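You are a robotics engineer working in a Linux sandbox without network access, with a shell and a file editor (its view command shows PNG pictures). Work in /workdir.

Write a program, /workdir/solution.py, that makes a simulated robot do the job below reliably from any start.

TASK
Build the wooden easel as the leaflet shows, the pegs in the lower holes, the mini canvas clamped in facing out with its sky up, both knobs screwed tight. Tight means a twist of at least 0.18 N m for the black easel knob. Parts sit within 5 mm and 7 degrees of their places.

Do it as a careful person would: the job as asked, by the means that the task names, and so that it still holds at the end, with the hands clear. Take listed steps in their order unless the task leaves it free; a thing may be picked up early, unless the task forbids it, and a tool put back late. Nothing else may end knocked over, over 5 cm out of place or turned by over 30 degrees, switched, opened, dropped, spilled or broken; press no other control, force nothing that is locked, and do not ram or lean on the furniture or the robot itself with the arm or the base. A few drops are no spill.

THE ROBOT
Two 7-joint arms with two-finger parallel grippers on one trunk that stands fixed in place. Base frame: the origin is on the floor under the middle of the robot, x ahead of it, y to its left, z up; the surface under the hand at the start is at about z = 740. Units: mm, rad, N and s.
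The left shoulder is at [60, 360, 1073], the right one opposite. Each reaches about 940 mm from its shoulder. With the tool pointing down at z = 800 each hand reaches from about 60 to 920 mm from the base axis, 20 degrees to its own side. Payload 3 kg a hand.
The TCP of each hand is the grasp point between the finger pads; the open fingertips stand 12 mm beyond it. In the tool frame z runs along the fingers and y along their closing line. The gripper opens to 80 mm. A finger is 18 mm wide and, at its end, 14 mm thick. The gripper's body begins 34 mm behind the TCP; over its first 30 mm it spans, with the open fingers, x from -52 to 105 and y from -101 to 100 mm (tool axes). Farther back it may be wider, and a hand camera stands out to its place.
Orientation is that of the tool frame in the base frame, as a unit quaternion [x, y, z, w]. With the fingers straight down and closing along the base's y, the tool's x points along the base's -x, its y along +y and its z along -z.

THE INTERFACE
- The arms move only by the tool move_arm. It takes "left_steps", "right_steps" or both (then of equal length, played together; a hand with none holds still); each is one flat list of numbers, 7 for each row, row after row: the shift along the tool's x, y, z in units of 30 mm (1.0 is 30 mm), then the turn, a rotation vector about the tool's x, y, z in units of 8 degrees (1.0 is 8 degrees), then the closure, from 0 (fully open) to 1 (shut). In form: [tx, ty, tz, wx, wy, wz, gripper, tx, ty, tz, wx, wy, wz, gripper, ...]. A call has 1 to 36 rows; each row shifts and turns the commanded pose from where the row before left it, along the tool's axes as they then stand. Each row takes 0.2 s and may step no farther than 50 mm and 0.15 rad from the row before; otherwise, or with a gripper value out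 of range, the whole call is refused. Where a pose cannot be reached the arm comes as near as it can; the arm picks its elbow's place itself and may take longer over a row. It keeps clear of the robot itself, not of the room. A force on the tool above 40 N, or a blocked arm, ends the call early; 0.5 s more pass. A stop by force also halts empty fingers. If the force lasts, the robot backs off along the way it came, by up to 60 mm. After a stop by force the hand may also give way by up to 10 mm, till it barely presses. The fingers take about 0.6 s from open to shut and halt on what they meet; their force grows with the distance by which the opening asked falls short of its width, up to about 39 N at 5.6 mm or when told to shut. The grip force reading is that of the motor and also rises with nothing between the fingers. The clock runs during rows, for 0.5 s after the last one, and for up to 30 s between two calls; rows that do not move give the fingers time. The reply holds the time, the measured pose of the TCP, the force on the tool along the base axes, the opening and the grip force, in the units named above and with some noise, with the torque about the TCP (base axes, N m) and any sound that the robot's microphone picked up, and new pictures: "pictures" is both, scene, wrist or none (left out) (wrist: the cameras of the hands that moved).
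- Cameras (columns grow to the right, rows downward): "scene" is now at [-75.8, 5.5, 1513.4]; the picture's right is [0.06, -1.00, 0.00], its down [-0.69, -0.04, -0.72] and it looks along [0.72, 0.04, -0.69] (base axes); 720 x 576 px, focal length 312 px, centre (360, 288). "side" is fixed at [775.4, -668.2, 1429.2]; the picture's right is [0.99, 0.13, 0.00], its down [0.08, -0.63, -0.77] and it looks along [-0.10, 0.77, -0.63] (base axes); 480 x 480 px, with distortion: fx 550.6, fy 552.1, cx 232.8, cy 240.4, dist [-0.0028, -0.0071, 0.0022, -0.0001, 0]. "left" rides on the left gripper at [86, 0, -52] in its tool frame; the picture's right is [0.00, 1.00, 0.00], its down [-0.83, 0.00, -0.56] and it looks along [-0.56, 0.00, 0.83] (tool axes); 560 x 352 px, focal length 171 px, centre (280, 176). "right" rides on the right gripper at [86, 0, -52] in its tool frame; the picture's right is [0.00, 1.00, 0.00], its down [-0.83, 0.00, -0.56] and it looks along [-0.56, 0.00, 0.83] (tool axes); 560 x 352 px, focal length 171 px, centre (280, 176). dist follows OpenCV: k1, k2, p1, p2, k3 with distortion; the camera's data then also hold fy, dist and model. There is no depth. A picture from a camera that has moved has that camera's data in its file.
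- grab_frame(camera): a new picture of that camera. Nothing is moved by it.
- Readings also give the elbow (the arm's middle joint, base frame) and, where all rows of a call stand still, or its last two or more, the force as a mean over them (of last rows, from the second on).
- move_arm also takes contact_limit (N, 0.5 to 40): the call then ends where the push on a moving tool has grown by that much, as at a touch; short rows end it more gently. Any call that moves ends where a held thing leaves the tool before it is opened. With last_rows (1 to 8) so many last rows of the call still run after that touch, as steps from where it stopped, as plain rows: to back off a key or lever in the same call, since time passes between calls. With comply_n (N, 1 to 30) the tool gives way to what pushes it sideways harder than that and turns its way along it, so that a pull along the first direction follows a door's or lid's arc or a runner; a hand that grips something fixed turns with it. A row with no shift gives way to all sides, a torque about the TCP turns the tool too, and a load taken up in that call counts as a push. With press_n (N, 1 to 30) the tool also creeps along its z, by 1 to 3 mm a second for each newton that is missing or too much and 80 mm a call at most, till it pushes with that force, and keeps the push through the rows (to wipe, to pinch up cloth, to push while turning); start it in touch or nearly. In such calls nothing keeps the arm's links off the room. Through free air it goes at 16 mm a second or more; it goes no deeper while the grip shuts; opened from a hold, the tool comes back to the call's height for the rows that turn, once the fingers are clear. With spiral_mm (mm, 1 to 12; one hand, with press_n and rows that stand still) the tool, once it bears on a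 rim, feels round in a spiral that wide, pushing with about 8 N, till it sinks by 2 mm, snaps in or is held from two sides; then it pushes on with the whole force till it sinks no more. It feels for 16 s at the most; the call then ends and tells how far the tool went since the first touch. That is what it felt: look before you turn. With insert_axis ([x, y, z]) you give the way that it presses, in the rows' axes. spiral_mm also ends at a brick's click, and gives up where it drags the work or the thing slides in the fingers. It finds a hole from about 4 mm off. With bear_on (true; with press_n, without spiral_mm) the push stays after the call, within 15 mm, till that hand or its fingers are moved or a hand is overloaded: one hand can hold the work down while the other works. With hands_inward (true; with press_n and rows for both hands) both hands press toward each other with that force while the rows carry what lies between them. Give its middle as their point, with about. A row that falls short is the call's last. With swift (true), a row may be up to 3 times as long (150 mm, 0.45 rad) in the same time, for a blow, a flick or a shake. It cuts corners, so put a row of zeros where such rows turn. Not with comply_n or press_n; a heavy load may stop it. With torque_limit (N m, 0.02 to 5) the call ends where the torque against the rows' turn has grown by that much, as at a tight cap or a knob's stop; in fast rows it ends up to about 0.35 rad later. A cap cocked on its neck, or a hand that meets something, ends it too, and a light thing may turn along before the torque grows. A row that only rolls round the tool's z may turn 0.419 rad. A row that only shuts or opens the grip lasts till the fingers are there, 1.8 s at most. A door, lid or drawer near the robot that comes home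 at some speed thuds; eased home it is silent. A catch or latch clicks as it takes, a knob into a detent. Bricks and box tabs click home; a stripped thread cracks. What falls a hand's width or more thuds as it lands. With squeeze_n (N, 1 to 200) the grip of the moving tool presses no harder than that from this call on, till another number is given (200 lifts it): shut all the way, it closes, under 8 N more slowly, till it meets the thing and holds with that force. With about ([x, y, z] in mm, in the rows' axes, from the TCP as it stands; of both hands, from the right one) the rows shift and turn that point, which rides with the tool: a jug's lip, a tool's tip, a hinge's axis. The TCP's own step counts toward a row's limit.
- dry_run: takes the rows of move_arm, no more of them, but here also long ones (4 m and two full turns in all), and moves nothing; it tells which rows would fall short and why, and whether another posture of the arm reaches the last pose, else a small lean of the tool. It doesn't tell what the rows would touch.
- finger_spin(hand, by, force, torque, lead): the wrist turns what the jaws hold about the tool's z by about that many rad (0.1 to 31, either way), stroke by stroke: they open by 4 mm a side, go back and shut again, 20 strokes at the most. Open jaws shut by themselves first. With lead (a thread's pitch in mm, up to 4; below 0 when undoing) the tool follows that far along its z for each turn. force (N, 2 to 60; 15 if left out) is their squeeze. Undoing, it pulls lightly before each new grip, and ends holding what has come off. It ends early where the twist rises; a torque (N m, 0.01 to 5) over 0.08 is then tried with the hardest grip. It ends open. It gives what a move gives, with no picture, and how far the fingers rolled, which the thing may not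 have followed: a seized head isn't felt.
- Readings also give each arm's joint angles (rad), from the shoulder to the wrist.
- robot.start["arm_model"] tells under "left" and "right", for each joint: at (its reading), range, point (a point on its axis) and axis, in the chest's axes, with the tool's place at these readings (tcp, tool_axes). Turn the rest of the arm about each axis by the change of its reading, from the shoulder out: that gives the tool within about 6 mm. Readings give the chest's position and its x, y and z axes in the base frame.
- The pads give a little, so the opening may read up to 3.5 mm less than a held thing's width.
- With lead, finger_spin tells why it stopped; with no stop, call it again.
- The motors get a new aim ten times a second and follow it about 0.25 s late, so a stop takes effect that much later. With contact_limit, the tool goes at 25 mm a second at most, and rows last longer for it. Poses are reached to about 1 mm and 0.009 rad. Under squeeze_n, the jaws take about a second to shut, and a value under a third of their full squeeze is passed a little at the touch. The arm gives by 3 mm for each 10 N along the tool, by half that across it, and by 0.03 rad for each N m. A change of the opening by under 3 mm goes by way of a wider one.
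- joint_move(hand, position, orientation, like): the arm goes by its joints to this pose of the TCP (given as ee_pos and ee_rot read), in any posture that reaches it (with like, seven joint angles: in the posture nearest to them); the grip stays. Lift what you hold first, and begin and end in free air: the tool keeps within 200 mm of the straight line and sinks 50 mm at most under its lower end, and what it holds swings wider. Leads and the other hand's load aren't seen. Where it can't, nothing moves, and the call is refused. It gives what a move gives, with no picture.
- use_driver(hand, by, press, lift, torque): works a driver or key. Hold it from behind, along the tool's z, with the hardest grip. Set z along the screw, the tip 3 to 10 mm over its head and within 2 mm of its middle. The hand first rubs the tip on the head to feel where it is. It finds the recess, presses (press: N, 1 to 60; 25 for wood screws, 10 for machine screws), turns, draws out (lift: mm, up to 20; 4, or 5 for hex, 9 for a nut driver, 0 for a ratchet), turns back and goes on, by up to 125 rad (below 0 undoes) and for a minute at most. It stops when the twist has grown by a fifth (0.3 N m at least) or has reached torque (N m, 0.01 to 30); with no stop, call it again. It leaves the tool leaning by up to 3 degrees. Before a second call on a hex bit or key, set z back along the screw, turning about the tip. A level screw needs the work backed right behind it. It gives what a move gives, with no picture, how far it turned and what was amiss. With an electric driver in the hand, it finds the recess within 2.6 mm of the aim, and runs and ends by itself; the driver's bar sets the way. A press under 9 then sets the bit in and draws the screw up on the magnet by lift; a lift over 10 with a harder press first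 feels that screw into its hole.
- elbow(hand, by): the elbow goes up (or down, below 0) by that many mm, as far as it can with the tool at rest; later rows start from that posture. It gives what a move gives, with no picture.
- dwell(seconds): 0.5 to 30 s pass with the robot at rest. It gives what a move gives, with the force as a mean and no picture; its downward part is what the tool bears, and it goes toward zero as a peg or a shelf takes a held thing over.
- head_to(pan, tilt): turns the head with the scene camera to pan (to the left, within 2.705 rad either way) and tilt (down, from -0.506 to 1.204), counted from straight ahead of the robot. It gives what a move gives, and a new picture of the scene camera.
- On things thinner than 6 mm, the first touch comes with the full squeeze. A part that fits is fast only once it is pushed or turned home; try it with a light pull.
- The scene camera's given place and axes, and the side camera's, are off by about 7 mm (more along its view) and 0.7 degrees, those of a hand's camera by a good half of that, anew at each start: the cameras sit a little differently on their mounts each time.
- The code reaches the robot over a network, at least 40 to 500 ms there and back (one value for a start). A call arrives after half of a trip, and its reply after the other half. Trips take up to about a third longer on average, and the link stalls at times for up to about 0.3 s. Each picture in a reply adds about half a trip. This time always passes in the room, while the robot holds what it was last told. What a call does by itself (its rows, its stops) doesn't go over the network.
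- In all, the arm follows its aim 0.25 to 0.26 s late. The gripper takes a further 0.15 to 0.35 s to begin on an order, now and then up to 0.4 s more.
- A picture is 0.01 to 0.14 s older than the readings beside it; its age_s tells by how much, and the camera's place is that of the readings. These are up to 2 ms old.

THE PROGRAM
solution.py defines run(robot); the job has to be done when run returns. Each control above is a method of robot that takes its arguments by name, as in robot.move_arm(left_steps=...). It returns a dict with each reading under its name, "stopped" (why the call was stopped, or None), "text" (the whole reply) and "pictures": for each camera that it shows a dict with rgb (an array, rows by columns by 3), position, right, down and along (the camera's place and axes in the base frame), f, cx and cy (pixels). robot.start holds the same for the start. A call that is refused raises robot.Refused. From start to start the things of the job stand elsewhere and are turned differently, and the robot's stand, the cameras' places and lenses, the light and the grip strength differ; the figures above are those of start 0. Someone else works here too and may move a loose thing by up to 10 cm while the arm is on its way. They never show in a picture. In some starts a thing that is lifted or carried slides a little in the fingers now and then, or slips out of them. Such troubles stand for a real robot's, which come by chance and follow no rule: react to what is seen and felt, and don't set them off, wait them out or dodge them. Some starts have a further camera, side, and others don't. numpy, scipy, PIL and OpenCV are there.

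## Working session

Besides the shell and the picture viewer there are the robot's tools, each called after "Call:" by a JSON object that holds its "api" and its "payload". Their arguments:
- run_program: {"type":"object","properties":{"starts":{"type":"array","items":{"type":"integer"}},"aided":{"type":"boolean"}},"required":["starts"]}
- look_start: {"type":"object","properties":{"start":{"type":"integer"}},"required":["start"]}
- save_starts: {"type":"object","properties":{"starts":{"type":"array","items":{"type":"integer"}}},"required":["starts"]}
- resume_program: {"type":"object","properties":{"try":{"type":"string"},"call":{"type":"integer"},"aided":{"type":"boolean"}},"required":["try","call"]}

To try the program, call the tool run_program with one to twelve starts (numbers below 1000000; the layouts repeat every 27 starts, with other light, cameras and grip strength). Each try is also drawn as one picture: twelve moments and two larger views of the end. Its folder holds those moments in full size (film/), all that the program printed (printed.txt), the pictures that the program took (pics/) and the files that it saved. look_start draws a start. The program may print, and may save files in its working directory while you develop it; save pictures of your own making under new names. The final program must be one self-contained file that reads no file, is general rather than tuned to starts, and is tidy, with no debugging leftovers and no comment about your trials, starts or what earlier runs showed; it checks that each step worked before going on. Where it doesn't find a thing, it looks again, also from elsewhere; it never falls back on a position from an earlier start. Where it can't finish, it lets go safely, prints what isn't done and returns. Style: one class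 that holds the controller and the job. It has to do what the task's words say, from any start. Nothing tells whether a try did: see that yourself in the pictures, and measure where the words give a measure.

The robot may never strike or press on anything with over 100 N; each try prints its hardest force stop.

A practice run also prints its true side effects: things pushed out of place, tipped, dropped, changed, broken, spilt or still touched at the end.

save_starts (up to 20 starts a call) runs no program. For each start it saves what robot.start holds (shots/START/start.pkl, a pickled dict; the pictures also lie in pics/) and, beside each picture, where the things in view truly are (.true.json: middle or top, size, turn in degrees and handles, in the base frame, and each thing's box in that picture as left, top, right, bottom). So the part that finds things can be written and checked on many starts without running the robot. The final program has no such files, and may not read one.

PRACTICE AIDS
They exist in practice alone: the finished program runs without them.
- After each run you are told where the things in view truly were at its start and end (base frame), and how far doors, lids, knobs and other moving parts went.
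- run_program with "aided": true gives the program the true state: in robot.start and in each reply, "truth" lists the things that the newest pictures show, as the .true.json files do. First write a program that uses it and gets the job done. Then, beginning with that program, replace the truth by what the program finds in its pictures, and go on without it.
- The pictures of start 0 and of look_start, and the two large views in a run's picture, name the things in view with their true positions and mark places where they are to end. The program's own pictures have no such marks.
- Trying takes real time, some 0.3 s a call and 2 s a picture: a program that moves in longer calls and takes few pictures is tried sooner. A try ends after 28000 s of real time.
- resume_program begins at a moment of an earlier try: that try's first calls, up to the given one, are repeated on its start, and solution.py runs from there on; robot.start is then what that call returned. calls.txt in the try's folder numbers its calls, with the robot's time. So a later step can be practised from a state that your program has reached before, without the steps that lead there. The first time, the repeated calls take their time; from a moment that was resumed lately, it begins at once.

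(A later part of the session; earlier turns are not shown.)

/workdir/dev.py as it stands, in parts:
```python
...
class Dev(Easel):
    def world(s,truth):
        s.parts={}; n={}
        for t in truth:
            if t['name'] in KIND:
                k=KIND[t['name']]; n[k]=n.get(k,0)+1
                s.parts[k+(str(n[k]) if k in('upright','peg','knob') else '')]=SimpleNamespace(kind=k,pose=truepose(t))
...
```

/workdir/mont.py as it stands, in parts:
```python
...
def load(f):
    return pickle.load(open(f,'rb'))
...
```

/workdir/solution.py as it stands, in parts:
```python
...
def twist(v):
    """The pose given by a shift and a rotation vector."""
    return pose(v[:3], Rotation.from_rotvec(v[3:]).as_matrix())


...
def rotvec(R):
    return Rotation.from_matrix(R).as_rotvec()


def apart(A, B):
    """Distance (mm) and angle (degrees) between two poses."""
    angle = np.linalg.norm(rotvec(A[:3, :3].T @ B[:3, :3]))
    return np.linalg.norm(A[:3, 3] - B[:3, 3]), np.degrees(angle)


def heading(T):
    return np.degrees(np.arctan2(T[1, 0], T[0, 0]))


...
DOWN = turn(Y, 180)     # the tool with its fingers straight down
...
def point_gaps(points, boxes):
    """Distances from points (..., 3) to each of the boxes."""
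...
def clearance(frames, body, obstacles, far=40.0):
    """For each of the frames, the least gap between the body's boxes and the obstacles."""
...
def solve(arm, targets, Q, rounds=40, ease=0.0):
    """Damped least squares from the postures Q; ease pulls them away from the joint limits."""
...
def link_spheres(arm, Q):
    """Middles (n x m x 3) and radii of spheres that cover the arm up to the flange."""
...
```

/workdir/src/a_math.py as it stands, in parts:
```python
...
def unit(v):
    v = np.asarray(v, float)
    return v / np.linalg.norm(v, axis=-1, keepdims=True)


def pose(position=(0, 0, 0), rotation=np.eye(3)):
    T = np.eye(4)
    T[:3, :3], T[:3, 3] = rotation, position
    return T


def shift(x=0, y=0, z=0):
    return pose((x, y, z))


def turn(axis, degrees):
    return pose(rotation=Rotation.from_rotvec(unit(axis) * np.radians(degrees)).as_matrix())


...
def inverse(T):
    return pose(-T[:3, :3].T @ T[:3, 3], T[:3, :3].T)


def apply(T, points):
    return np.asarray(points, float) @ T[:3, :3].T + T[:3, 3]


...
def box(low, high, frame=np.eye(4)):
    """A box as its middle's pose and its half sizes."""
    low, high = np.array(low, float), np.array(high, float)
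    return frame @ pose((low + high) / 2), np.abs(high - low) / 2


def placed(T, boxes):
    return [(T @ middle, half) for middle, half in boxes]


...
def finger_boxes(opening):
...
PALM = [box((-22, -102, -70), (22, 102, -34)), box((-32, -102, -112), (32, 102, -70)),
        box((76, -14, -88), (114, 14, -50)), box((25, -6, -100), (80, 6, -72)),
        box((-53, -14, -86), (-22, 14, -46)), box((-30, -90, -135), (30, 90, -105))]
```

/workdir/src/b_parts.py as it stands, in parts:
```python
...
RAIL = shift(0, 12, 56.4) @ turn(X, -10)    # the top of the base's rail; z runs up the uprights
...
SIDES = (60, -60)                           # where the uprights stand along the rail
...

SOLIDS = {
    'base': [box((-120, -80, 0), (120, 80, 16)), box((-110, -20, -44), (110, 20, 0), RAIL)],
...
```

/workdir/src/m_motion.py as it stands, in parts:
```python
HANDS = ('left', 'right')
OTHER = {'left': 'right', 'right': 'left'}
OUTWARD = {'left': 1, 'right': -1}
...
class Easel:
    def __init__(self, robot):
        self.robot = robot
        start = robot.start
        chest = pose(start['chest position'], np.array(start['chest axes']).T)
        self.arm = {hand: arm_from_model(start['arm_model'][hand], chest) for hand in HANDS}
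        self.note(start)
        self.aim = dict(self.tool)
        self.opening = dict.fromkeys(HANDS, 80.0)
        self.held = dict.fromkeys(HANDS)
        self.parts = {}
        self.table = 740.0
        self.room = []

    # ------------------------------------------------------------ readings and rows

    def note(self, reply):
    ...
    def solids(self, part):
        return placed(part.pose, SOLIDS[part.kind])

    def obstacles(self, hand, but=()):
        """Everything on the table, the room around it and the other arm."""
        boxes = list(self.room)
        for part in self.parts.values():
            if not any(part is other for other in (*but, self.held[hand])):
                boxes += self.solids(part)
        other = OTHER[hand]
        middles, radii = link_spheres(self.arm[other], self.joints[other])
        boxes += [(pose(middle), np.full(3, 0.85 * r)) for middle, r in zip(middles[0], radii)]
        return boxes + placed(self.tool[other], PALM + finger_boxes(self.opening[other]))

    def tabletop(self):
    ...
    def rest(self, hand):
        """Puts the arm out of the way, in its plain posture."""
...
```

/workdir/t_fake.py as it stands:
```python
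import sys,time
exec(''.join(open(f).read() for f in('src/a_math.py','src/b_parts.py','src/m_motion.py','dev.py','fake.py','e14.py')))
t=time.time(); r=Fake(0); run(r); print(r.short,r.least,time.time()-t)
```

View /workdir/v/a.png

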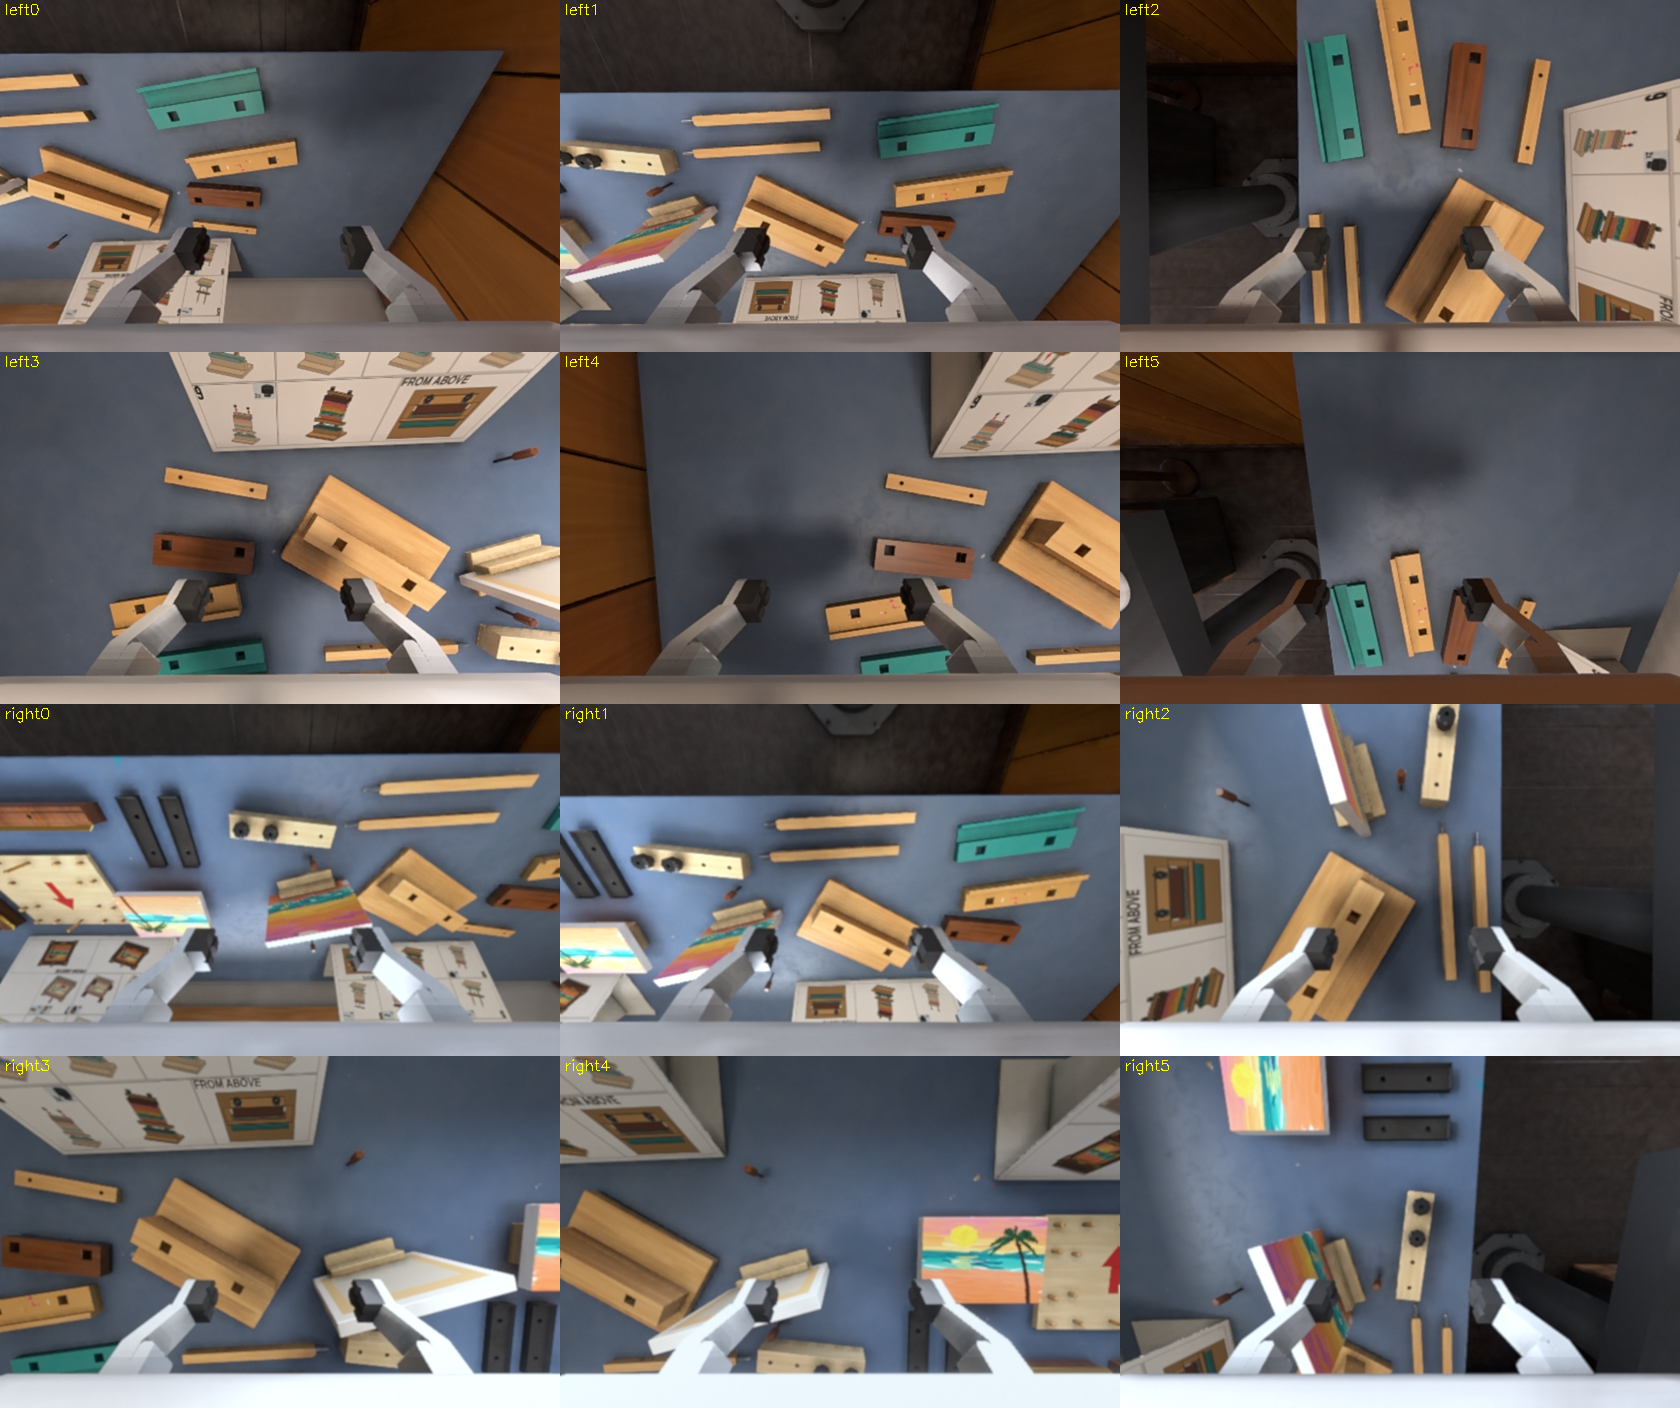

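```bash
cd /workdir && python - <<'EOF'
s=open('src/b_parts.py').read()
i=s.index('SOLIDS = {')
s=s[:i]+'''BLOCKS = {
    'base': [box((-120, -80, 0), (120, 80, 16)), box((-110, -20, -44), (110, 20, 0), RAIL)],
    'upright': [box((-8, -8, 0), (8, 8, 230)), box((-5.5, -5.5, 0), (5.5, 5.5, 236))],
    'trough': [box((-100, -2, 0), (100, 34, 14)), box((-100, -34, 0), (100, 34, 4)),
               box((-100, -34, 0), (100, -28.5, 14))],
    'ledge': [box((-110, -26.5, 0), (110, 26.5, 16)), box((-110, -26.5, 0), (110, -18.5, 23))],
    'clamp': [box((-82, -26.5, 7), (82, 26.5, 23)), box((-82, -26.5, 0), (82, -18.5, 23))],
    'crown': [box((-85, -12, 0), (85, 12, 12))],
    'canvas': [box((-89, -8, 0), (89, 8, 127))],
    'block': [box((-90, -20, 0), (90, 20, 32))],
    'stand': [box((-60, -40, 0), (60, 40, 12)), box((-60, 10, 0), (60, 20, 34)),
              box((-60, -20, 0), (60, -10, 34))],
    'peg': [], 'knob': [],
}
RODS = {    # radius, bottom and top of what is round about a part's z
    'upright': [(3, 236, 260)], 'peg': [(3, 0, 28), (7, 28, 48)], 'knob': [(7.5, 0, 6), (13.4, 6, 20)],
}
SOLIDS = {kind: boxes + [box((-r, -r, low), (r, r, high)) for r, low, high in RODS.get(kind, ())]
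          for kind, boxes in BLOCKS.items()}
CORES = {kind: boxes + [box((-0.72 * r, -0.72 * r, low), (0.72 * r, 0.72 * r, high), turn(Z, angle))
                        for r, low, high in RODS.get(kind, ()) for angle in (0, 45)]
         for kind, boxes in BLOCKS.items()}


def loop(points):
    points = np.array(points, float)
    return list(zip(points, np.roll(points, -1, 0)))


def loft(*loops):
    """The edges of polygons with equally many corners, and those that join them."""
    joins = [pair for a, b in zip(loops, loops[1:]) for pair in zip(np.array(a), np.array(b))]
    return sum(map(loop, loops), joins)


def profile(length, corners):
    return loft(*[[(x, y, z) for y, z in corners] for x in (-length / 2, length / 2)])


def slab(length, width, height):
    return profile(length, [(-width / 2, 0), (width / 2, 0), (width / 2, height), (-width / 2, height)])


def square(size, x, y, z):
    return [(x + a * size / 2, y + b * size / 2, z) for a, b in ((1, 1), (-1, 1), (-1, -1), (1, -1))]


def circle(radius, frame):
    angles = np.arange(12) * np.pi / 6
    return loop(apply(frame, 1.02 * radius * np.c_[np.cos(angles), np.sin(angles), 0 * angles]))


def slots(y, *heights):
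    return [edge for x in SIDES for z in heights for edge in loop(square(17.5, x, y, z))]


EDGES = {
    'base': slab(240, 160, 16) + [apply(RAIL, edge) for edge in (
        profile(220, [(-20, -44.5), (20, -37.5), (20, 0), (-20, 0)])
        + loop(square(16.8, 60, 0, 0)) + loop(square(16.8, -60, 0, 0)))],
    'upright': loft(square(16, 0, 0, 0), square(16, 0, 0, 230), square(11, 0, 0, 236)) + [
        edge for y in (-8, 8) for z in (62, 84) for edge in circle(3.3, shift(0, y, z) @ turn(X, 90))],
    'trough': slots(16, 0, 14) + profile(200, [
        (-34, 0), (34, 0), (34, 14), (-2, 14), (-2, 4), (-28.5, 4), (-28.5, 14), (-34, 14)]),
    'ledge': slots(9.5, 0, 16) + profile(220, [
        (-26.5, 0), (26.5, 0), (26.5, 16), (-18.5, 16), (-18.5, 23), (-26.5, 23)]),
    'clamp': slots(9.5, 7, 23) + profile(164, [
        (-26.5, 0), (-18.5, 0), (-18.5, 7), (26.5, 7), (26.5, 23), (-26.5, 23)]),
    'crown': slab(170, 24, 12) + [edge for x in SIDES for z in (0, 12) for edge in circle(4, shift(x, 0, z))],
    'canvas': slab(178, 16, 127),
    'block': slab(180, 40, 32) + circle(3.75, shift(-68, 0, 32)) + circle(3.75, shift(-23, 0, 32)),
    'stand': profile(120, [(-40, 0), (40, 0), (40, 12), (20, 12), (20, 34), (10, 34), (10, 12),
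                           (-10, 12), (-10, 34), (-20, 34), (-20, 12), (-40, 12)]),
    'peg': [], 'knob': [],
}


def edge_points(kind, eye, spacing):
    """Points on a part's edges, as seen from eye, with the edges' directions."""
    edges = list(EDGES[kind])
    for radius, low, high in RODS.get(kind, ()):
        toward = np.degrees(np.arctan2(eye[1], eye[0]))
        aside = np.degrees(np.arccos(min(1, radius / np.hypot(*eye[:2]))))
        edges += [apply(turn(Z, toward + side * aside), [(radius, 0, low), (radius, 0, high)])
                  for side in (1, -1)]
        for z, faces in ((low, eye[2] < low), (high, eye[2] > high)):
            edges += [(a, b) for a, b in circle(radius, shift(z=z))
                      if faces or (a + b)[:2] @ eye[:2] > 2 * radius ** 2]
    start, end = np.array(edges, float).transpose(1, 0, 2)
    counts = np.ceil(np.linalg.norm(end - start, axis=1) / spacing).astype(int)
    edge = np.repeat(np.arange(len(counts)), counts)
    along = (np.arange(len(edge)) - (np.cumsum(counts) - counts)[edge] + 0.5) / counts[edge]
    return start[edge] + along[:, None] * (end - start)[edge], unit(end - start)[edge]


def lattice(boxes, counts=(2, 2, 2), inset=0.0):
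    """Points spread through the boxes; by default their corners."""
    grid = np.array(list(itertools.product(*[np.linspace(-1, 1, n) for n in counts])))
    return np.concatenate([apply(middle, grid * np.maximum(half - inset, 0)) for middle, half in boxes])


def grown(boxes, by):
    return [(middle, half + by) for middle, half in boxes]


def hidden(eye, points, boxes):
    """Whether one of the boxes lies between the eye and each of the points."""
    blocked = np.zeros(len(points), bool)
    for middle, half in boxes:
        origin = (eye - middle[:3, 3]) @ middle[:3, :3]
        rays = middle[:3, :3].T @ (points - eye).T + 1e-9
        first, second = (-half - origin)[:, None] / rays, (half - origin)[:, None] / rays
        enter, leave = np.minimum(first, second).max(0), np.maximum(first, second).min(0)
        blocked |= (enter < leave) & (enter < 1) & (enter > 0)
    return blocked
'''
open('src/b_parts.py','w').write(s)
EOF
cat > t_col.py <<'EOF'
import sys,glob
exec(''.join(open(f).read() for f in('src/a_math.py','src/b_parts.py','src/m_motion.py','dev.py')))
rows={}
for d in sorted(glob.glob('runs/027_*')):
    V=[(h,pickle.load(open(f'{d}/{h}{i}.pkl','rb'))) for h in HANDS for i in range(6)]
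    s=Dev.__new__(Dev); s.world(list({(t['name'],tuple(t['centre'])):t for h,v in V for t in v['truth']}.values()))
    refs=[]
    for h,v in V:
        C=pose(v['position'],np.c_[v['right'],v['down'],v['along']]); im=cv2.GaussianBlur(v['rgb'].astype(np.float32),(0,0),0.7); L=np.log(im+10)
        F=np.dstack([L[...,0]-L[...,1],L[...,2]-L[...,1],L[...,1]])
        hand=grown(placed(v['tool'],PALM[:1]+finger_boxes(80)),9)
        def rd(P,boxes):
            P=P[~hidden(C[:3,3],P,boxes)]; Q=apply(inverse(C),P); Q=Q[Q[:,2]>1]; uv=(Q[:,:2]/Q[:,2:]*v['f']+(280,176)).astype(int); k=(uv>=0).all(1)&(uv<(560,352)).all(1); return F[uv[k,1],uv[k,0]]
        G=np.array([(x,y,740) for x in range(560,900,10) for y in range(-380,650,10)],float)
        allb=[b for p in s.parts.values() for b in grown(s.solids(p),10)]
        t=rd(G,hand+allb); ref=np.median(t,0); refs.append(ref); rows.setdefault('table',[]).append(t-ref)
        for p in s.parts.values():
            if p.kind=='stand': continue
            P=apply(p.pose,lattice(SOLIDS[p.kind][-1:] if p.kind in('peg','knob') else SOLIDS[p.kind][:1],(5,3,5),7))
            rows.setdefault(p.kind,[]).append(rd(P,hand+[b for q in s.parts.values() if q is not p for b in s.solids(q)])-ref)
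    r=np.array(refs); print(d[-7:],r[:6].mean(0),r[:6].std(0),r[6:].mean(0),r[6:].std(0))
im=np.full((600,1500,3),255,np.uint8)
COL=dict(table=(200,150,120),base=(90,170,220),upright=(60,120,200),trough=(160,140,20),ledge=(40,140,230),clamp=(30,50,110),crown=(80,150,150),peg=(0,0,255),knob=(0,0,0),canvas=(200,60,200),block=(100,220,100))
for k,r in rows.items():
    r=np.concatenate(r); print(k,len(r),np.percentile(r,[3,50,97],axis=0).T.round(2).tolist())
    for a,b,l in r[np.random.permutation(len(r))[:6000 if k=='table' else 900]]:
        cv2.circle(im,(int(380+a*330),int(100-b*330)),1,COL[k],-1); cv2.circle(im,(int(1100+(a-b)*200),int(300-l*170)),1,COL[k],-1)
cv2.imwrite('v/a.png',im)
EOF
python t_col.py
```

```text
start36 [-0.08  0.16  4.58] [0.01 0.01 0.09] [-0.1   0.19  4.73] [0.   0.01 0.11]
start39 [-0.09  0.14  4.51] [0.01 0.01 0.08] [-0.14  0.15  4.69] [0.   0.01 0.05]
start41 [-0.11  0.16  4.49] [0.01 0.01 0.03] [-0.07  0.15  4.6 ] [0.01 0.01 0.07]
start44 [-0.1   0.14  4.82] [0.01 0.01 0.15] [-0.08  0.12  4.92] [0.01 0.01 0.1 ]
start49 [-0.07  0.11  4.62] [0.01 0.01 0.08] [-0.12  0.14  4.76] [0.01 0.01 0.04]
start50 [-0.05  0.13  4.53] [0.01 0.01 0.08] [-0.05  0.14  4.52] [0.01 0.01 0.08]
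start55 [-0.09  0.16  4.63] [0.01 0.01 0.08] [-0.1   0.17  4.89] [0.01 0.01 0.12]
start56 [-0.13  0.17  4.42] [0.01 0.01 0.05] [-0.08  0.15  4.46] [0.01 0.01 0.08]
start61 [-0.04  0.09  4.57] [0.01 0.01 0.03] [-0.12  0.15  4.67] [0.   0.01 0.07]
table 81404 [[-0.04, 0.0, 0.04], [-0.04, 0.0, 0.03], [-0.4, 0.0, 0.36]]
base 4539 [[0.26, 0.36, 0.5], [-0.69, -0.53, -0.38], [-0.56, 0.32, 0.71]]
upright 6594 [[0.24, 0.33, 0.38], [-0.58, -0.51, -0.39], [-0.11, 0.46, 0.73]]
peg 7170 [[0.28, 0.49, 0.62], [-0.56, -0.37, -0.13], [-0.84, -0.5, 0.06]]
trough 3090 [[-0.85, -0.64, -0.41], [-0.19, -0.18, -0.13], [-0.34, 0.36, 0.6]]
ledge 4207 [[0.28, 0.35, 0.46], [-0.68, -0.56, -0.42], [-0.59, 0.39, 0.67]]
clamp 3903 [[0.32, 0.55, 0.65], [-0.68, -0.49, -0.27], [-1.13, -0.41, 0.19]]
crown 3850 [[0.28, 0.35, 0.4], [-0.61, -0.54, -0.37], [-0.52, 0.35, 0.6]]
canvas 2675 [[-0.62, 0.2, 0.71], [-0.89, -0.24, -0.05], [-0.37, 0.21, 0.92]]
knob 6315 [[0.08, 0.13, 0.23], [-0.33, -0.16, -0.1], [-1.08, -0.49, 0.15]]
block 2780 [[0.12, 0.23, 0.3], [-0.44, -0.38, -0.3], [-0.21, 0.52, 0.86]]
```

View /workdir/v/a.png

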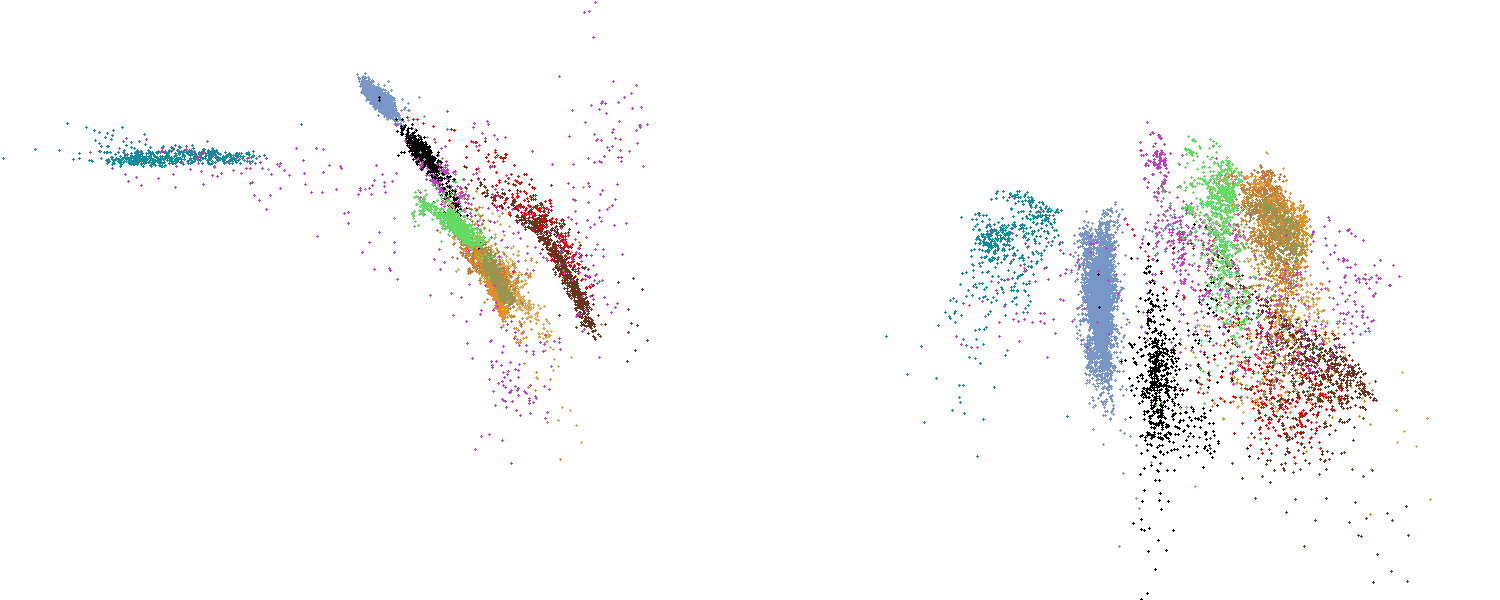

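```bash
cd /workdir && cat > src/c_looks.py <<'EOF'


# ---------------------------------------------------------------- how the parts look

COLOUR = {'base': 'wood', 'upright': 'wood', 'ledge': 'wood', 'crown': 'wood', 'block': 'wood',
          'stand': 'wood', 'trough': 'teal', 'clamp': 'dark', 'peg': 'dark', 'knob': 'black',
          'canvas': 'thing'}


def resting(frame, length, width, height, turns=(0, 180), colour=None):
    """A way to lie on the table: the part's frame, and a level section to look for."""
    return SimpleNamespace(frames=[turn(Z, angle) @ frame for angle in turns],
                           length=length, width=width, height=height, colour=colour)


RESTS = {
    'base': [resting(shift(), 240, 160, 14)],
    'upright': [resting(shift(118, 0, 8) @ turn(Y, -90) @ turn(Z, roll), 236, 16, 12) for roll in (0, 90)],
    'trough': [resting(shift(), 200, 68, 10)],
    'ledge': [resting(shift(), 220, 53, 14)],
    'clamp': [resting(shift(), 164, 53, 20)],
    'crown': [resting(shift(), 170, 24, 10, [0])],
    'block': [resting(shift(), 180, 40, 28)],
    'canvas': [resting(shift(z=z), 178, 16, z + 126, colour='white') for z in (12, 0)],
    'peg': [resting(shift(), 14, 14, 40, [0])],
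    'knob': [resting(shift(z=z), 26, 26, z + 17, [0]) for z in (32, 0)],
}


def ramp(values, start, end):
    return np.clip((values - start) / (end - start), 0, 1)


def tones(image):
    """Red and blue against green, and the brightness, all as logarithms."""
    red, green, blue = np.log(cv2.GaussianBlur(image, (0, 0), 0.7) + 10).transpose(2, 0, 1)
    return np.dstack([red - green, blue - green, green])


def colour_maps(tone):
    """How well each pixel fits each kind of surface, from its tones relative to the table's."""
    a, b, light = tone.transpose(2, 0, 1)
    warm, red = a - b, a + 0.72 * b
    thing = ramp(np.hypot(a, b), 0.08, 0.15)
    grey = thing * ramp(warm, 0.7, 0.5) * ramp(np.abs(red), 0.14, 0.08)
    return {'thing': thing, 'teal': ramp(a, -0.15, -0.3),
            'wood': ramp(warm, 0.35, 0.5) * ramp(red, 0.11, 0.05) * ramp(red, -0.25, -0.18),
            'dark': ramp(warm, 0.25, 0.45) * ramp(red, 0.05, 0.11),
            'black': grey * ramp(light, 0.2, -0.1), 'white': grey * ramp(light, -0.1, 0.2)}


def read(image, pixels, how=cv2.INTER_LINEAR):
    pixels = np.atleast_2d(pixels).astype(np.float32)
    shape = pixels.shape[:-1]
    if pixels.size == 0:
        return np.zeros(shape + image.shape[2:], np.float32)
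    values = cv2.remap(image, pixels.reshape(len(pixels), -1, 2), None, how, borderMode=cv2.BORDER_REPLICATE)
    return values.reshape(shape + image.shape[2:])


def contrast(image, pixels, normals, reach):
    """Offsets along the normals, in half pixels, and the strength of an edge at each."""
    offsets = np.arange(-reach - 0.5, reach + 0.75, 0.5)
    line = pixels[:, None] + offsets[:, None] * normals[:, None]
    aside = normals[:, None, ::-1] * (0.8, -0.8)
    colours = sum(read(image, line + k * aside, cv2.INTER_CUBIC) for k in (-1, 0, 1)) / 3
    change = np.linalg.norm(colours[:, 2:] - colours[:, :-2], axis=2)
    return offsets[1:-1], change / (colours.mean((1, 2))[:, None] + 40)


def nearest_edge(offsets, strength):
    """For each line of strengths, the place of its likeliest peak and the peak's height."""
    before, at, after = strength[:, :-2], strength[:, 1:-1], strength[:, 2:]
    merit = (at >= before) * (at > after) * np.sqrt(at) * np.exp(-(offsets[1:-1] / offsets[-1]) ** 2)
    best = np.arange(len(at)), merit.argmax(1)
    before, at, after = before[best], at[best], after[best]
    place = offsets[1:-1][best[1]] + 0.25 * (before - after) / np.minimum(before - 2 * at + after, -1e-6)
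    return np.where(merit[best] > 0, place, 0), np.where(merit[best] > 0, at, 0)


def rectangles(evidence, length, width, count):
    """Column, row and angle of the rectangles that are most filled and least surrounded."""
    rows, columns = evidence.shape
    size = int(np.hypot(rows, columns))
    inner = np.round([length, width]).astype(int) | 1
    outer = inner + 8
    found = []
    for angle in range(0, 180, 3 if length > 1.2 * width else 180):
        M = cv2.getRotationMatrix2D((columns / 2, rows / 2), angle, 1)
        M[:, 2] += (size - columns) / 2, (size - rows) / 2
        turned = cv2.warpAffine(evidence, M, (size, size))
        inside, around = (cv2.boxFilter(turned, -1, tuple(map(int, k)), normalize=False) for k in (inner, outer))
        score = inside / inner.prod() - (around - inside) / (outer.prod() - inner.prod())
        for _ in range(count):
            _, best, _, at = cv2.minMaxLoc(score)
            found.append((best, *cv2.invertAffineTransform(M) @ (*at, 1), angle))
            cv2.rectangle(score, np.subtract(at, outer // 2), np.add(at, outer // 2), -1, -1)
    kept = []
    for score, column, row, angle in sorted(found, reverse=True):
        if score > 0.2 and all(np.hypot(column - c, row - r) > 0.25 * length + 4 for c, r, _ in kept):
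            kept.append((column, row, angle))
    return kept[:count]
EOF
cat > src/n_vision.py <<'EOF'

    # ------------------------------------------------------------ pictures

    def look(self, hand):
        return self.view_of(hand, self.robot.grab_frame(camera=hand)['pictures'][hand])

    def view_of(self, hand, picture):
        axes = Rotation.from_matrix(np.c_[picture['right'], picture['down'], picture['along']])
        view = SimpleNamespace(
            hand=hand, given=pose(picture['position'], axes.as_matrix()), f=picture['f'],
            centre=np.array([picture['cx'], picture['cy']]) - 0.5, image=picture['rgb'].astype(np.float32),
            arms=self.arm_boxes(OTHER[hand])
            + placed(self.tool[hand], grown(PALM[:1] + finger_boxes(self.width[hand]), 1.5)))
        tone = tones(view.image)
        if hand not in self.table_tone:
            spots = lattice([box((560, -300, self.table), (900, 600, self.table))], (30, 60, 1))
            spots = spots[self.in_sight(view, spots, view.arms)]
            self.table_tone[hand] = np.median(read(tone, self.project(view, spots)), 0)
        tone -= self.table_tone[hand]
        table = np.hypot(tone[..., 0], tone[..., 1]) < 0.06
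        if table.mean() > 0.1:
            tone[..., 2] -= np.median(tone[table, 2])
        view.colours = colour_maps(tone)
        return view

    def camera(self, view):
        return view.given @ self.mounting[view.hand]

    def project(self, view, points):
        local = apply(inverse(self.camera(view)), points)
        return view.centre + view.f * local[:, :2] / np.maximum(local[:, 2:], 1e-3)

    def in_sight(self, view, points, blockers):
        pixels = self.project(view, points)
        seen = ((pixels > 2) & (pixels < np.array(view.image.shape[1::-1]) - 3)).all(1)
        seen[seen] = ~hidden(self.camera(view)[:3, 3], points[seen], blockers)
        return seen

    def cover(self, view, boxes):
        """The pixels that the boxes fill."""
        mask, camera = np.zeros(view.image.shape[:2], np.uint8), self.camera(view)
        for solid in boxes:
            points = lattice([solid], (4, 4, 4))
            points = points[(points - camera[:3, 3]) @ camera[:3, 2] > 5]
            if len(points):
                cv2.fillConvexPoly(mask, cv2.convexHull(self.project(view, points).round().astype(np.int32)), 1)
        return mask

    def known(self, but=()):
        return [part for part in self.parts.values()
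                if part.pose is not None and not any(part is other for other in but)]

    def blockers(self, view, part):
        """What may hide the part in this view."""
        eye = self.camera(view)[:3, 3]
        boxes = view.arms + [solid for other in self.known([part])
                             for solid in placed(other.pose, grown(CORES[other.kind], -0.4))]
        points = apply(part.pose, lattice(SOLIDS[part.kind]))
        rays = np.linspace(eye, points.mean(0), 12)
        spread = np.linalg.norm(points - points.mean(0), axis=1).max() * np.linspace(0, 1, 12)
        near = (point_gaps(rays, boxes).T < spread + np.linalg.norm(rays[1] - eye)).any(1)
        return list(itertools.compress(boxes, near))

    # ------------------------------------------------------------ fitting the parts to the pictures

    def traces(self, views, parts):
        """The points on the parts' edges that each view should show."""
        traces = []
        for view, part in itertools.product(views, parts):
            eye = apply(inverse(part.pose), self.camera(view)[:3, 3])
            distance = point_gaps(eye, SOLIDS[part.kind]).min()
            points, directions = edge_points(part.kind, eye, max(1.2, 2.5 * distance / view.f))
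            seen = ~hidden(eye, points, grown(CORES[part.kind], -0.4))
            seen[seen] = self.in_sight(view, apply(part.pose, points[seen]), self.blockers(view, part))
            if seen.sum() > 3:
                traces.append(SimpleNamespace(view=view, part=part, points=points[seen],
                                              directions=directions[seen]))
        return traces

    def measure(self, traces, freedoms, reach):
        """Edge strengths across the traces, and how far each freedom would move them (pixels)."""
        strengths, effects = [], []
        for trace in traces:
            view, camera = trace.view, self.camera(trace.view)
            points = apply(trace.part.pose, trace.points)
            pixels = self.project(view, points)
            ahead = self.project(view, apply(trace.part.pose, trace.points + trace.directions))
            normals = unit((ahead - pixels + 1e-9)[:, ::-1] * (1, -1))
            offsets, strength = contrast(view.image, pixels, normals, reach)
            depth = (points - camera[:3, 3]) @ camera[:3, 2]
            slope = np.c_[view.f * normals, -((pixels - view.centre) * normals).sum(1)] / depth[:, None]
            slope = slope @ camera[:3, :3].T
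            columns = [np.zeros((len(points), 0))]
            for freedom in freedoms:
                if freedom.hand:
                    sign, frame = -(freedom.hand == view.hand), camera
                else:
                    sign, frame = any(trace.part is part for part in freedom.parts), freedom.frame
                lever = np.cross(points - frame[:3, 3], slope)
                columns.append(sign * np.c_[slope @ frame[:3, :3], lever @ frame[:3, :3]] * freedom.spread)
            strengths.append(strength)
            effects.append(np.hstack(columns))
        return offsets, np.concatenate(strengths), np.concatenate(effects)

    def freedom(self, parts, frame, shifts, degrees, hand=None):
        """Lets the parts, or a hand's camera, move by about so much along and about frame's axes."""
        return SimpleNamespace(parts=parts, frame=frame, hand=hand, used=np.zeros(6),
                               spread=np.r_[shifts, np.radians(degrees)].astype(float))

    def sliding(self, parts, mm, degrees):
        """The freedom of things that stand on the table."""
        middle = apply(parts[0].pose, SOLIDS[parts[0].kind][0][0][:3, 3])
        return self.freedom(parts, pose(middle), (mm, mm, 0), (0, 0, degrees))

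    def use(self, freedom, amounts):
        freedom.used += amounts
        step = twist(amounts * freedom.spread)
        if freedom.hand:
            self.mounting[freedom.hand] = self.mounting[freedom.hand] @ step
        for part in freedom.parts:
            part.pose = freedom.frame @ step @ inverse(freedom.frame) @ part.pose

    def scan(self, traces, freedom):
        """Tries a grid over the three weightiest motions of a freedom, and takes the best."""
        offsets, strength, effect = self.measure(traces, [freedom], 10)
        sizes = np.sqrt((effect ** 2).sum(0) / max(1, effect.any(1).sum()))
        axes = [np.zeros(1)] * 6
        for i in np.argsort(-sizes)[:3]:
            half = int(min(7, np.ceil(3 * sizes[i])))
            axes[i] = np.arange(-half, half + 1) * 2.5 / max(half, 1)
        trials = np.array(list(itertools.product(*axes)))
        rows = np.nonzero(effect.any(1))[0]
        rows = rows[::len(rows) // 900 + 1]
        index = np.clip(np.round(2 * (trials @ effect[rows].T - offsets[0])), 0, len(offsets) - 1).astype(int)
        merit = np.sqrt(np.minimum(strength, 0.5))[rows, index].sum(1)
        self.use(freedom, trials[np.argmax(merit * (1 - 0.006 * ((trials + freedom.used) ** 2).sum(1)))])

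    def fit(self, views, freedoms, parts=(), scan=()):
        """Moves the parts and cameras till their edges lie on those in the pictures.

        Freedoms given under scan are first searched coarsely."""
        parts = {id(part): part for group in (parts, *(f.parts for f in freedoms)) for part in group}
        traces = self.traces(views, parts.values())
        if not traces:
            return
        for freedom in scan:
            self.scan(traces, freedom)
        for reach in (2.5, 2, 2, 1.5, 1.5):
            offsets, strength, effect = self.measure(traces, freedoms, reach)
            miss, height = nearest_edge(offsets, strength)
            weight = ramp(height, 0.02, 0.15) / (1 + (3 * miss / reach) ** 2)
            used = np.concatenate([freedom.used for freedom in freedoms])
            amounts = np.linalg.solve(effect.T @ (weight[:, None] * effect) + np.eye(len(used)),
                                      effect.T @ (weight * miss) - used)
            for freedom, amount in zip(freedoms, amounts.reshape(-1, 6)):
                self.use(freedom, amount)

    def support(self, views, part):
        """How well the views bear out the part at its pose: the share of it that shows in the
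        right colour, the share of its edges that are found, and how many pixels of edge there are."""
        points = apply(part.pose, lattice(CORES[part.kind], (7, 3, 5), 2.5))
        colours = []
        for view in views:
            seen = points[self.in_sight(view, points, self.blockers(view, part))]
            colours += list(read(view.colours[COLOUR[part.kind]], self.project(view, seen)))
        traces = self.traces(views, [part])
        if not traces or len(colours) < 8:
            return SimpleNamespace(colour=0.0, edges=0.0, count=0)
        miss, height = nearest_edge(*self.measure(traces, [], 2)[:2])
        found = ramp(height, 0.02, 0.1) * ramp(np.abs(miss), 1.3, 0.6)
        return SimpleNamespace(colour=np.mean(colours), edges=found.mean(), count=len(found))

    # ------------------------------------------------------------ finding the parts

    def overhead(self, view, image, height):
        """An image of the view laid on the grid of the table at a height; -1 where it shows nothing."""
        inward = inverse(self.camera(view))
        plane = np.c_[CELL * inward[:3, :2], apply(inward, (*GRID_CORNER, self.table + height))]
        lens = np.array([[view.f, 0, view.centre[0]], [0, view.f, view.centre[1]], [0, 0, 1]])
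        laid = cv2.warpPerspective(image, lens @ plane, GRID_SIZE, borderValue=-1,
                                   flags=cv2.INTER_NEAREST | cv2.WARP_INVERSE_MAP)
        columns, rows = np.meshgrid(*map(np.arange, GRID_SIZE), sparse=True)
        return np.where(plane[2, 0] * columns + plane[2, 1] * rows + plane[2, 2] > 10, laid, -1)

    def layers(self, views, colour, height, boxes):
        """For each view, how well each cell of the grid fits the colour; -1 where it is hidden."""
        return np.array([self.overhead(view, np.where(
            self.cover(view, grown(view.arms, 2.5) + boxes), -1, view.colours[colour]), height)
            for view in views], np.float32)

    def guesses(self, views, part, rest):
        """Poses in which the part may be lying in this way."""
        boxes = [solid for other in self.known([part]) for solid in grown(self.solids(other), 1.5)
                 if lattice([solid])[:, 2].max() > self.table + rest.height - 6]
        layers = self.layers(views, rest.colour or COLOUR[part.kind], rest.height, boxes)
        seen = layers >= 0
        mean = (layers * seen).sum(0) / (seen.sum(0) + 0.1)
        evidence = (mean + np.minimum(mean, np.where(seen, layers, 1).min(0))) / 2
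        places = rectangles(evidence.astype(np.float32), rest.length / CELL, rest.width / CELL, 3)
        return [shift(*(GRID_CORNER + CELL * np.array([column, row])), self.table) @ turn(Z, angle) @ frame
                for column, row, angle in places for frame in rest.frames]

    def best_of(self, views, part, poses, mm, degrees):
        """Fits the part from each of the poses and keeps the one that the views bear out best."""
        others = [solid for other in self.known([part]) for solid in self.solids(other)]
        results = []
        for part.pose in poses:
            if clearance(part.pose, SOLIDS[part.kind], others)[0] > -2 * mm - 2:
                freedom = self.sliding([part], mm, degrees)
                self.fit(views, [freedom], scan=[freedom])
                seen = self.support(views, part)
                results.append((seen.colour * seen.edges * seen.count / (seen.count + 20), part.pose))
                DEBUG(part, seen)
        merit, part.pose = max(results, key=lambda result: result[0], default=(0, None))
        return merit

    def search(self, views, part):
        poses = [T for rest in RESTS[part.kind] for T in self.guesses(views, part, rest)]
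        merit = self.best_of(views, part, poses, 2.5, 1.5)
        if merit < 0.25:
            part.pose = None
        return merit

    def calibrate(self, views, scan):
        """Finds how the cameras sit on the hands, together with the places of the known parts."""
        cameras = [self.freedom([], None, (4, 4, 6), (0.5, 0.5, 0.5), hand) for hand in HANDS]
        places = [self.sliding([part], 3, 2) for part in self.known()]
        self.fit(views, cameras + places, scan=(cameras + places) * scan)
EOF
python - <<'EOF'
s=open('/workdir/src/m_motion.py').read()
s=s.replace('''        boxes = list(self.room)
        for part in self.parts.values():
            if not any(part is other for other in (*but, self.held[hand])):
                boxes += self.solids(part)
        other = OTHER[hand]
        middles, radii = link_spheres(self.arm[other], self.joints[other])
        boxes += [(pose(middle), np.full(3, 0.85 * r)) for middle, r in zip(middles[0], radii)]
        return boxes + placed(self.tool[other], PALM + finger_boxes(self.opening[other]))
''','''        parts = self.known([*but, self.held[hand]])
        return self.room + [solid for part in parts for solid in self.solids(part)] + self.arm_boxes(OTHER[hand])

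    def arm_boxes(self, hand):
        middles, radii = link_spheres(self.arm[hand], self.joints[hand])
        boxes = [(pose(middle), np.full(3, 0.85 * r)) for middle, r in zip(middles[0], radii)]
        return boxes + placed(self.tool[hand], PALM + finger_boxes(self.width[hand]))
''')
s=s.replace('''        self.room = []
''','''        self.room = []
        self.mounting = dict.fromkeys(HANDS, shift())
        self.table_tone = {}
''')
s=s.replace("HOVER =","CELL, GRID_CORNER, GRID_SIZE = 2.0, np.array([440.0, -640.0]), (330, 770)    # the map of the table\nHOVER =")
open('/workdir/src/m_motion.py','w').write(s)
EOF
cat > b.sh <<'EOF'
cat src/*.py dev.py "$@" > solution.py
EOF
cat > load.py <<'EOF'
import sys,glob,time
exec(''.join(open(f).read() for f in sorted(glob.glob('/workdir/src/*.py'))+['/workdir/dev.py','/workdir/fake.py']))
VERBOSE=False
def DEBUG(part,seen):
    if VERBOSE: print('      ',part.kind,part.pose[:3,3],'%.0f'%heading(part.pose),'%.2f %.2f %d'%(seen.colour,seen.edges,seen.count))
def survey_set(d):
    st=pickle.load(open(d+'/start.pkl','rb')); s=Dev(SimpleNamespace(start=st)); views=[]; truth={}
    for h in HANDS:
        o=OTHER[h]; s.tool[o]=shift(430,430*OUTWARD[o],1070)@DOWN; s.joints[o]=solve(s.arm[o],s.tool[o],[0,0,0,2.2,0,1,0])[0][0]
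        for i in range(6):
            v=pickle.load(open(f'{d}/{h}{i}.pkl','rb')); s.tool[h]=v['tool']; views.append(s.view_of(h,v))
            truth.update({(t['name'],tuple(t['centre'])):t for t in v['truth']})
    s.world(list(truth.values())); T=s.parts
    s.parts={n:SimpleNamespace(kind=n.rstrip('12'),pose=None) for n in 'base trough ledge clamp canvas knob1 knob2 block upright1 upright2 crown peg1 peg2'.split()}
    return s,views,T
def err(p,T):
    if p.pose is None: return 'NONE'
    t=min((t for t in T.values() if t.kind==p.kind),key=lambda t:apart(t.pose,p.pose)[0]); c=(0,0,130) if p.kind=='upright' else (0,0,0)
    d=apply(p.pose,c)-apply(t.pose,c); a=apart(t.pose,p.pose)[1]
    return '%.1f,%.1f'%tuple(d[:2])+('z%.0f'%d[2] if abs(d[2])>1 else '')+('' if p.kind in('peg','knob') else '/%.1f'%(min(a,180-a) if p.kind=='crown' else a))
def overlay(s,view,parts=None,k=1):
    im=cv2.resize(view.image[...,::-1].astype(np.uint8),None,fx=k,fy=k,interpolation=cv2.INTER_CUBIC)
    for t in s.traces([view],parts or s.known()):
        for u in s.project(view,apply(t.part.pose,t.points)): cv2.circle(im,tuple(np.round((u+.5)*k-.5).astype(int).tolist()),0,(0,255,0),-1)
    return im
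EOF
cat > t_vis.py <<'EOF'
exec(open('load.py').read())
for d in sorted(glob.glob('runs/027_*')):
    if sys.argv[1:] and d[-2:] not in sys.argv[1:]: continue
    VERBOSE='v' in sys.argv
    t=time.time(); s,views,T=survey_set(d); M={}
    for n,p in s.parts.items():
        M[n]=s.search(views,p)
        if n=='base':
            s.calibrate(views,2); M[n]=s.search(views,p); s.calibrate(views,0)
    s.calibrate(views,0)
    print(d[-2:],'%.0fs'%(time.time()-t),*[np.r_[s.mounting[h][:3,3],np.degrees(rotvec(s.mounting[h][:3,:3]))].round(1) for h in HANDS])
    print('  ',' '.join('%s %.2f %s'%(n[:2]+n[-1],M[n],err(p,T)) for n,p in s.parts.items()))
EOF
python t_vis.py 61 v
```

```text
       base [785.46 -18.46 740.  ] 60 0.90 0.44 3841
       base [785.16 -18.72 740.  ] -120 0.89 0.33 3879
       base [978.34 812.07 740.  ] 0 0.93 0.18 480
       base [978.28 812.07 740.  ] -180 0.94 0.16 531
       base [807.56 813.98 740.  ] 108 0.80 0.15 753
       base [809.65 807.59 740.  ] -72 0.78 0.14 750
       base [786.7  -18.29 740.  ] 60 0.92 0.83 3663
       base [786.85 -18.32 740.  ] -120 0.90 0.54 3722
       base [979.74 810.6  740.  ] 0 0.92 0.25 444
       base [979.86 810.56 740.  ] -180 0.92 0.23 493
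       base [656.17 810.46 740.  ] -0 0.81 0.29 391
       base [656.3  810.48 740.  ] 180 0.82 0.25 450
       trough [575.99 255.56 740.  ] 98 0.99 0.51 1827
       trough [575.92 255.84 740.  ] -82 0.98 0.92 1840
       trough [ 543.69 -539.58  740.  ] 90 0.54 0.15 763
       trough [ 540.63 -540.82  740.  ] -92 0.47 0.16 856
       trough [ 583.58 -459.52  740.  ] 152 0.43 0.12 1248
       trough [ 582.62 -461.24  740.  ] -28 0.39 0.12 1201
       ledge [689.28 309.13 740.  ] 99 0.91 0.45 1959
       ledge [689.24 309.18 740.  ] -81 0.92 0.90 1894
       ledge [935.54 872.42 740.  ] -1 1.00 0.05 203
       ledge [935.82 873.84 740.  ] 180 1.00 0.05 241
       ledge [756.23 803.1  740.  ] 108 0.72 0.17 496
       ledge [749.99 798.13 740.  ] -72 0.45 0.26 484
       clamp [785.74 255.07 740.  ] 84 0.91 0.68 1335
       clamp [785.88 255.02 740.  ] -96 0.88 0.87 1341
       clamp [661.37 732.01 740.  ] 0 0.16 0.20 314
       clamp [661.65 731.99 740.  ] -180 0.36 0.23 313
       canvas [ 588.41 -567.12  752.  ] 91 0.71 0.21 477
       canvas [ 588.41 -567.12  752.  ] -89 0.71 0.21 477
       canvas [ 689.74 -534.6   752.  ] 96 0.79 0.10 709
       canvas [ 689.74 -534.6   752.  ] -84 0.79 0.10 709
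       canvas [996.28 220.88 752.  ] 90 0.58 0.26 906
       canvas [996.28 220.88 752.  ] -90 0.58 0.26 906
       canvas [ 590.32 -550.36  740.  ] 93 0.69 0.15 533
       canvas [ 590.32 -550.36  740.  ] -87 0.69 0.15 533
       canvas [ 694.11 -556.61  740.  ] 94 0.80 0.13 671
       canvas [ 694.11 -556.61  740.  ] -86 0.80 0.13 671
       canvas [ 805.37 -529.12  740.  ] 88 0.82 0.11 889
       canvas [ 805.37 -529.12  740.  ] -92 0.82 0.11 889
       knob [ 556.36 -629.52  772.  ] -0 0.88 0.27 46
       knob [1078.9  -587.74  772.  ] -0 0.86 0.13 36
       knob [454.83 462.43 772.  ] -0 0.61 0.14 78
       knob [1086.61 -615.54  740.  ] 0 0.55 0.09 58
       knob [450.3  156.83 740.  ] 0 0.94 0.19 150
       knob [1084.96 -567.02  740.  ] 0 0.63 0.00 96
       knob [ 556.36 -629.52  772.  ] -0 0.88 0.27 46
       knob [1078.9  -587.74  772.  ] -0 0.86 0.13 36
       knob [454.83 462.43 772.  ] -0 0.61 0.14 78
       knob [1086.61 -615.54  740.  ] 0 0.55 0.09 58
       knob [450.3  156.83 740.  ] 0 0.94 0.19 150
       knob [1084.96 -567.02  740.  ] 0 0.63 0.00 96
       upright [599.33  45.78 748.  ] 93 0.46 0.73 1462
       upright [ 613.27 -188.02  748.  ] -87 0.49 0.68 1435
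       upright [914.46 318.46 748.  ] 80 0.51 0.42 1235
       upright [873.14  86.29 748.  ] -100 0.35 0.40 1281
       upright [1088.19  889.65  748.  ] 0 1.00 0.13 165
       upright [850.7  890.22 748.  ] -179 1.00 0.07 142
       upright [599.2   45.64 748.  ] -177 0.47 0.67 1426
       upright [ 613.09 -187.99  748.  ] 3 0.50 0.61 1398
       upright [914.52 318.29 748.  ] 170 0.52 0.34 1229
       upright [872.91  85.73 748.  ] -10 0.36 0.38 1279
       upright [1088.73  890.51  748.  ] 90 1.00 0.10 155
       upright [852.57 891.6  748.  ] -91 1.00 0.06 141
       upright [543.34  66.52 748.  ] 93 0.45 0.80 1061
       upright [ 554.76 -168.2   748.  ] -87 0.45 0.70 1063
       upright [914.46 318.46 748.  ] 80 0.51 0.42 1235
       upright [873.14  86.29 748.  ] -100 0.35 0.40 1281
       upright [1088.19  889.65  748.  ] 0 1.00 0.13 165
       upright [850.7  890.22 748.  ] -179 1.00 0.07 142
       upright [543.37  66.48 748.  ] -177 0.46 0.72 1050
       upright [ 554.89 -168.17  748.  ] 3 0.46 0.64 1055
       upright [914.52 318.29 748.  ] 170 0.52 0.34 1229
       upright [872.91  85.73 748.  ] -10 0.36 0.38 1279
       upright [1088.73  890.51  748.  ] 90 1.00 0.10 155
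       upright [852.57 891.6  748.  ] -91 1.00 0.06 141
       crown [903.05 233.12 740.  ] 80 0.96 0.88 882
       crown [997.04 886.9  740.  ] 0 1.00 0.05 122
       crown [902.58 886.14 740.  ] 1 0.97 0.07 113
       peg [ 577.28 -631.91  740.  ] 0 0.44 0.27 40
       peg [1085.15  696.42  740.  ] -0 0.30 0.08 42
       peg [456.34 601.35 740.  ] 0 0.61 0.28 57
       peg [ 577.28 -631.91  740.  ] 0 0.44 0.27 40
       peg [1085.15  696.42  740.  ] -0 0.30 0.08 42
       peg [456.34 601.35 740.  ] 0 0.61 0.28 57
61 22s [ 3.3  1.8 -1.9  0.2  0.   0.4] [-1.2  5.2 -2.7  0.4 -0.2  0.1]
   bae 0.75 -0.5,-0.0/0.7 trh 0.90 -1.0,0.7/0.1 lee 0.83 -0.8,1.0/0.2 clp 0.76 -0.4,0.9/0.2 cas 0.15 NONE kn1 0.17 NONE kn2 0.17 NONE blk 0.00 NONE up1 0.33 -0.2,-0.3/0.3 up2 0.36 -0.3,-0.0/0.3 crn 0.82 -0.3,1.2/0.2 pe1 0.13 NONE pe2 0.13 NONE
```

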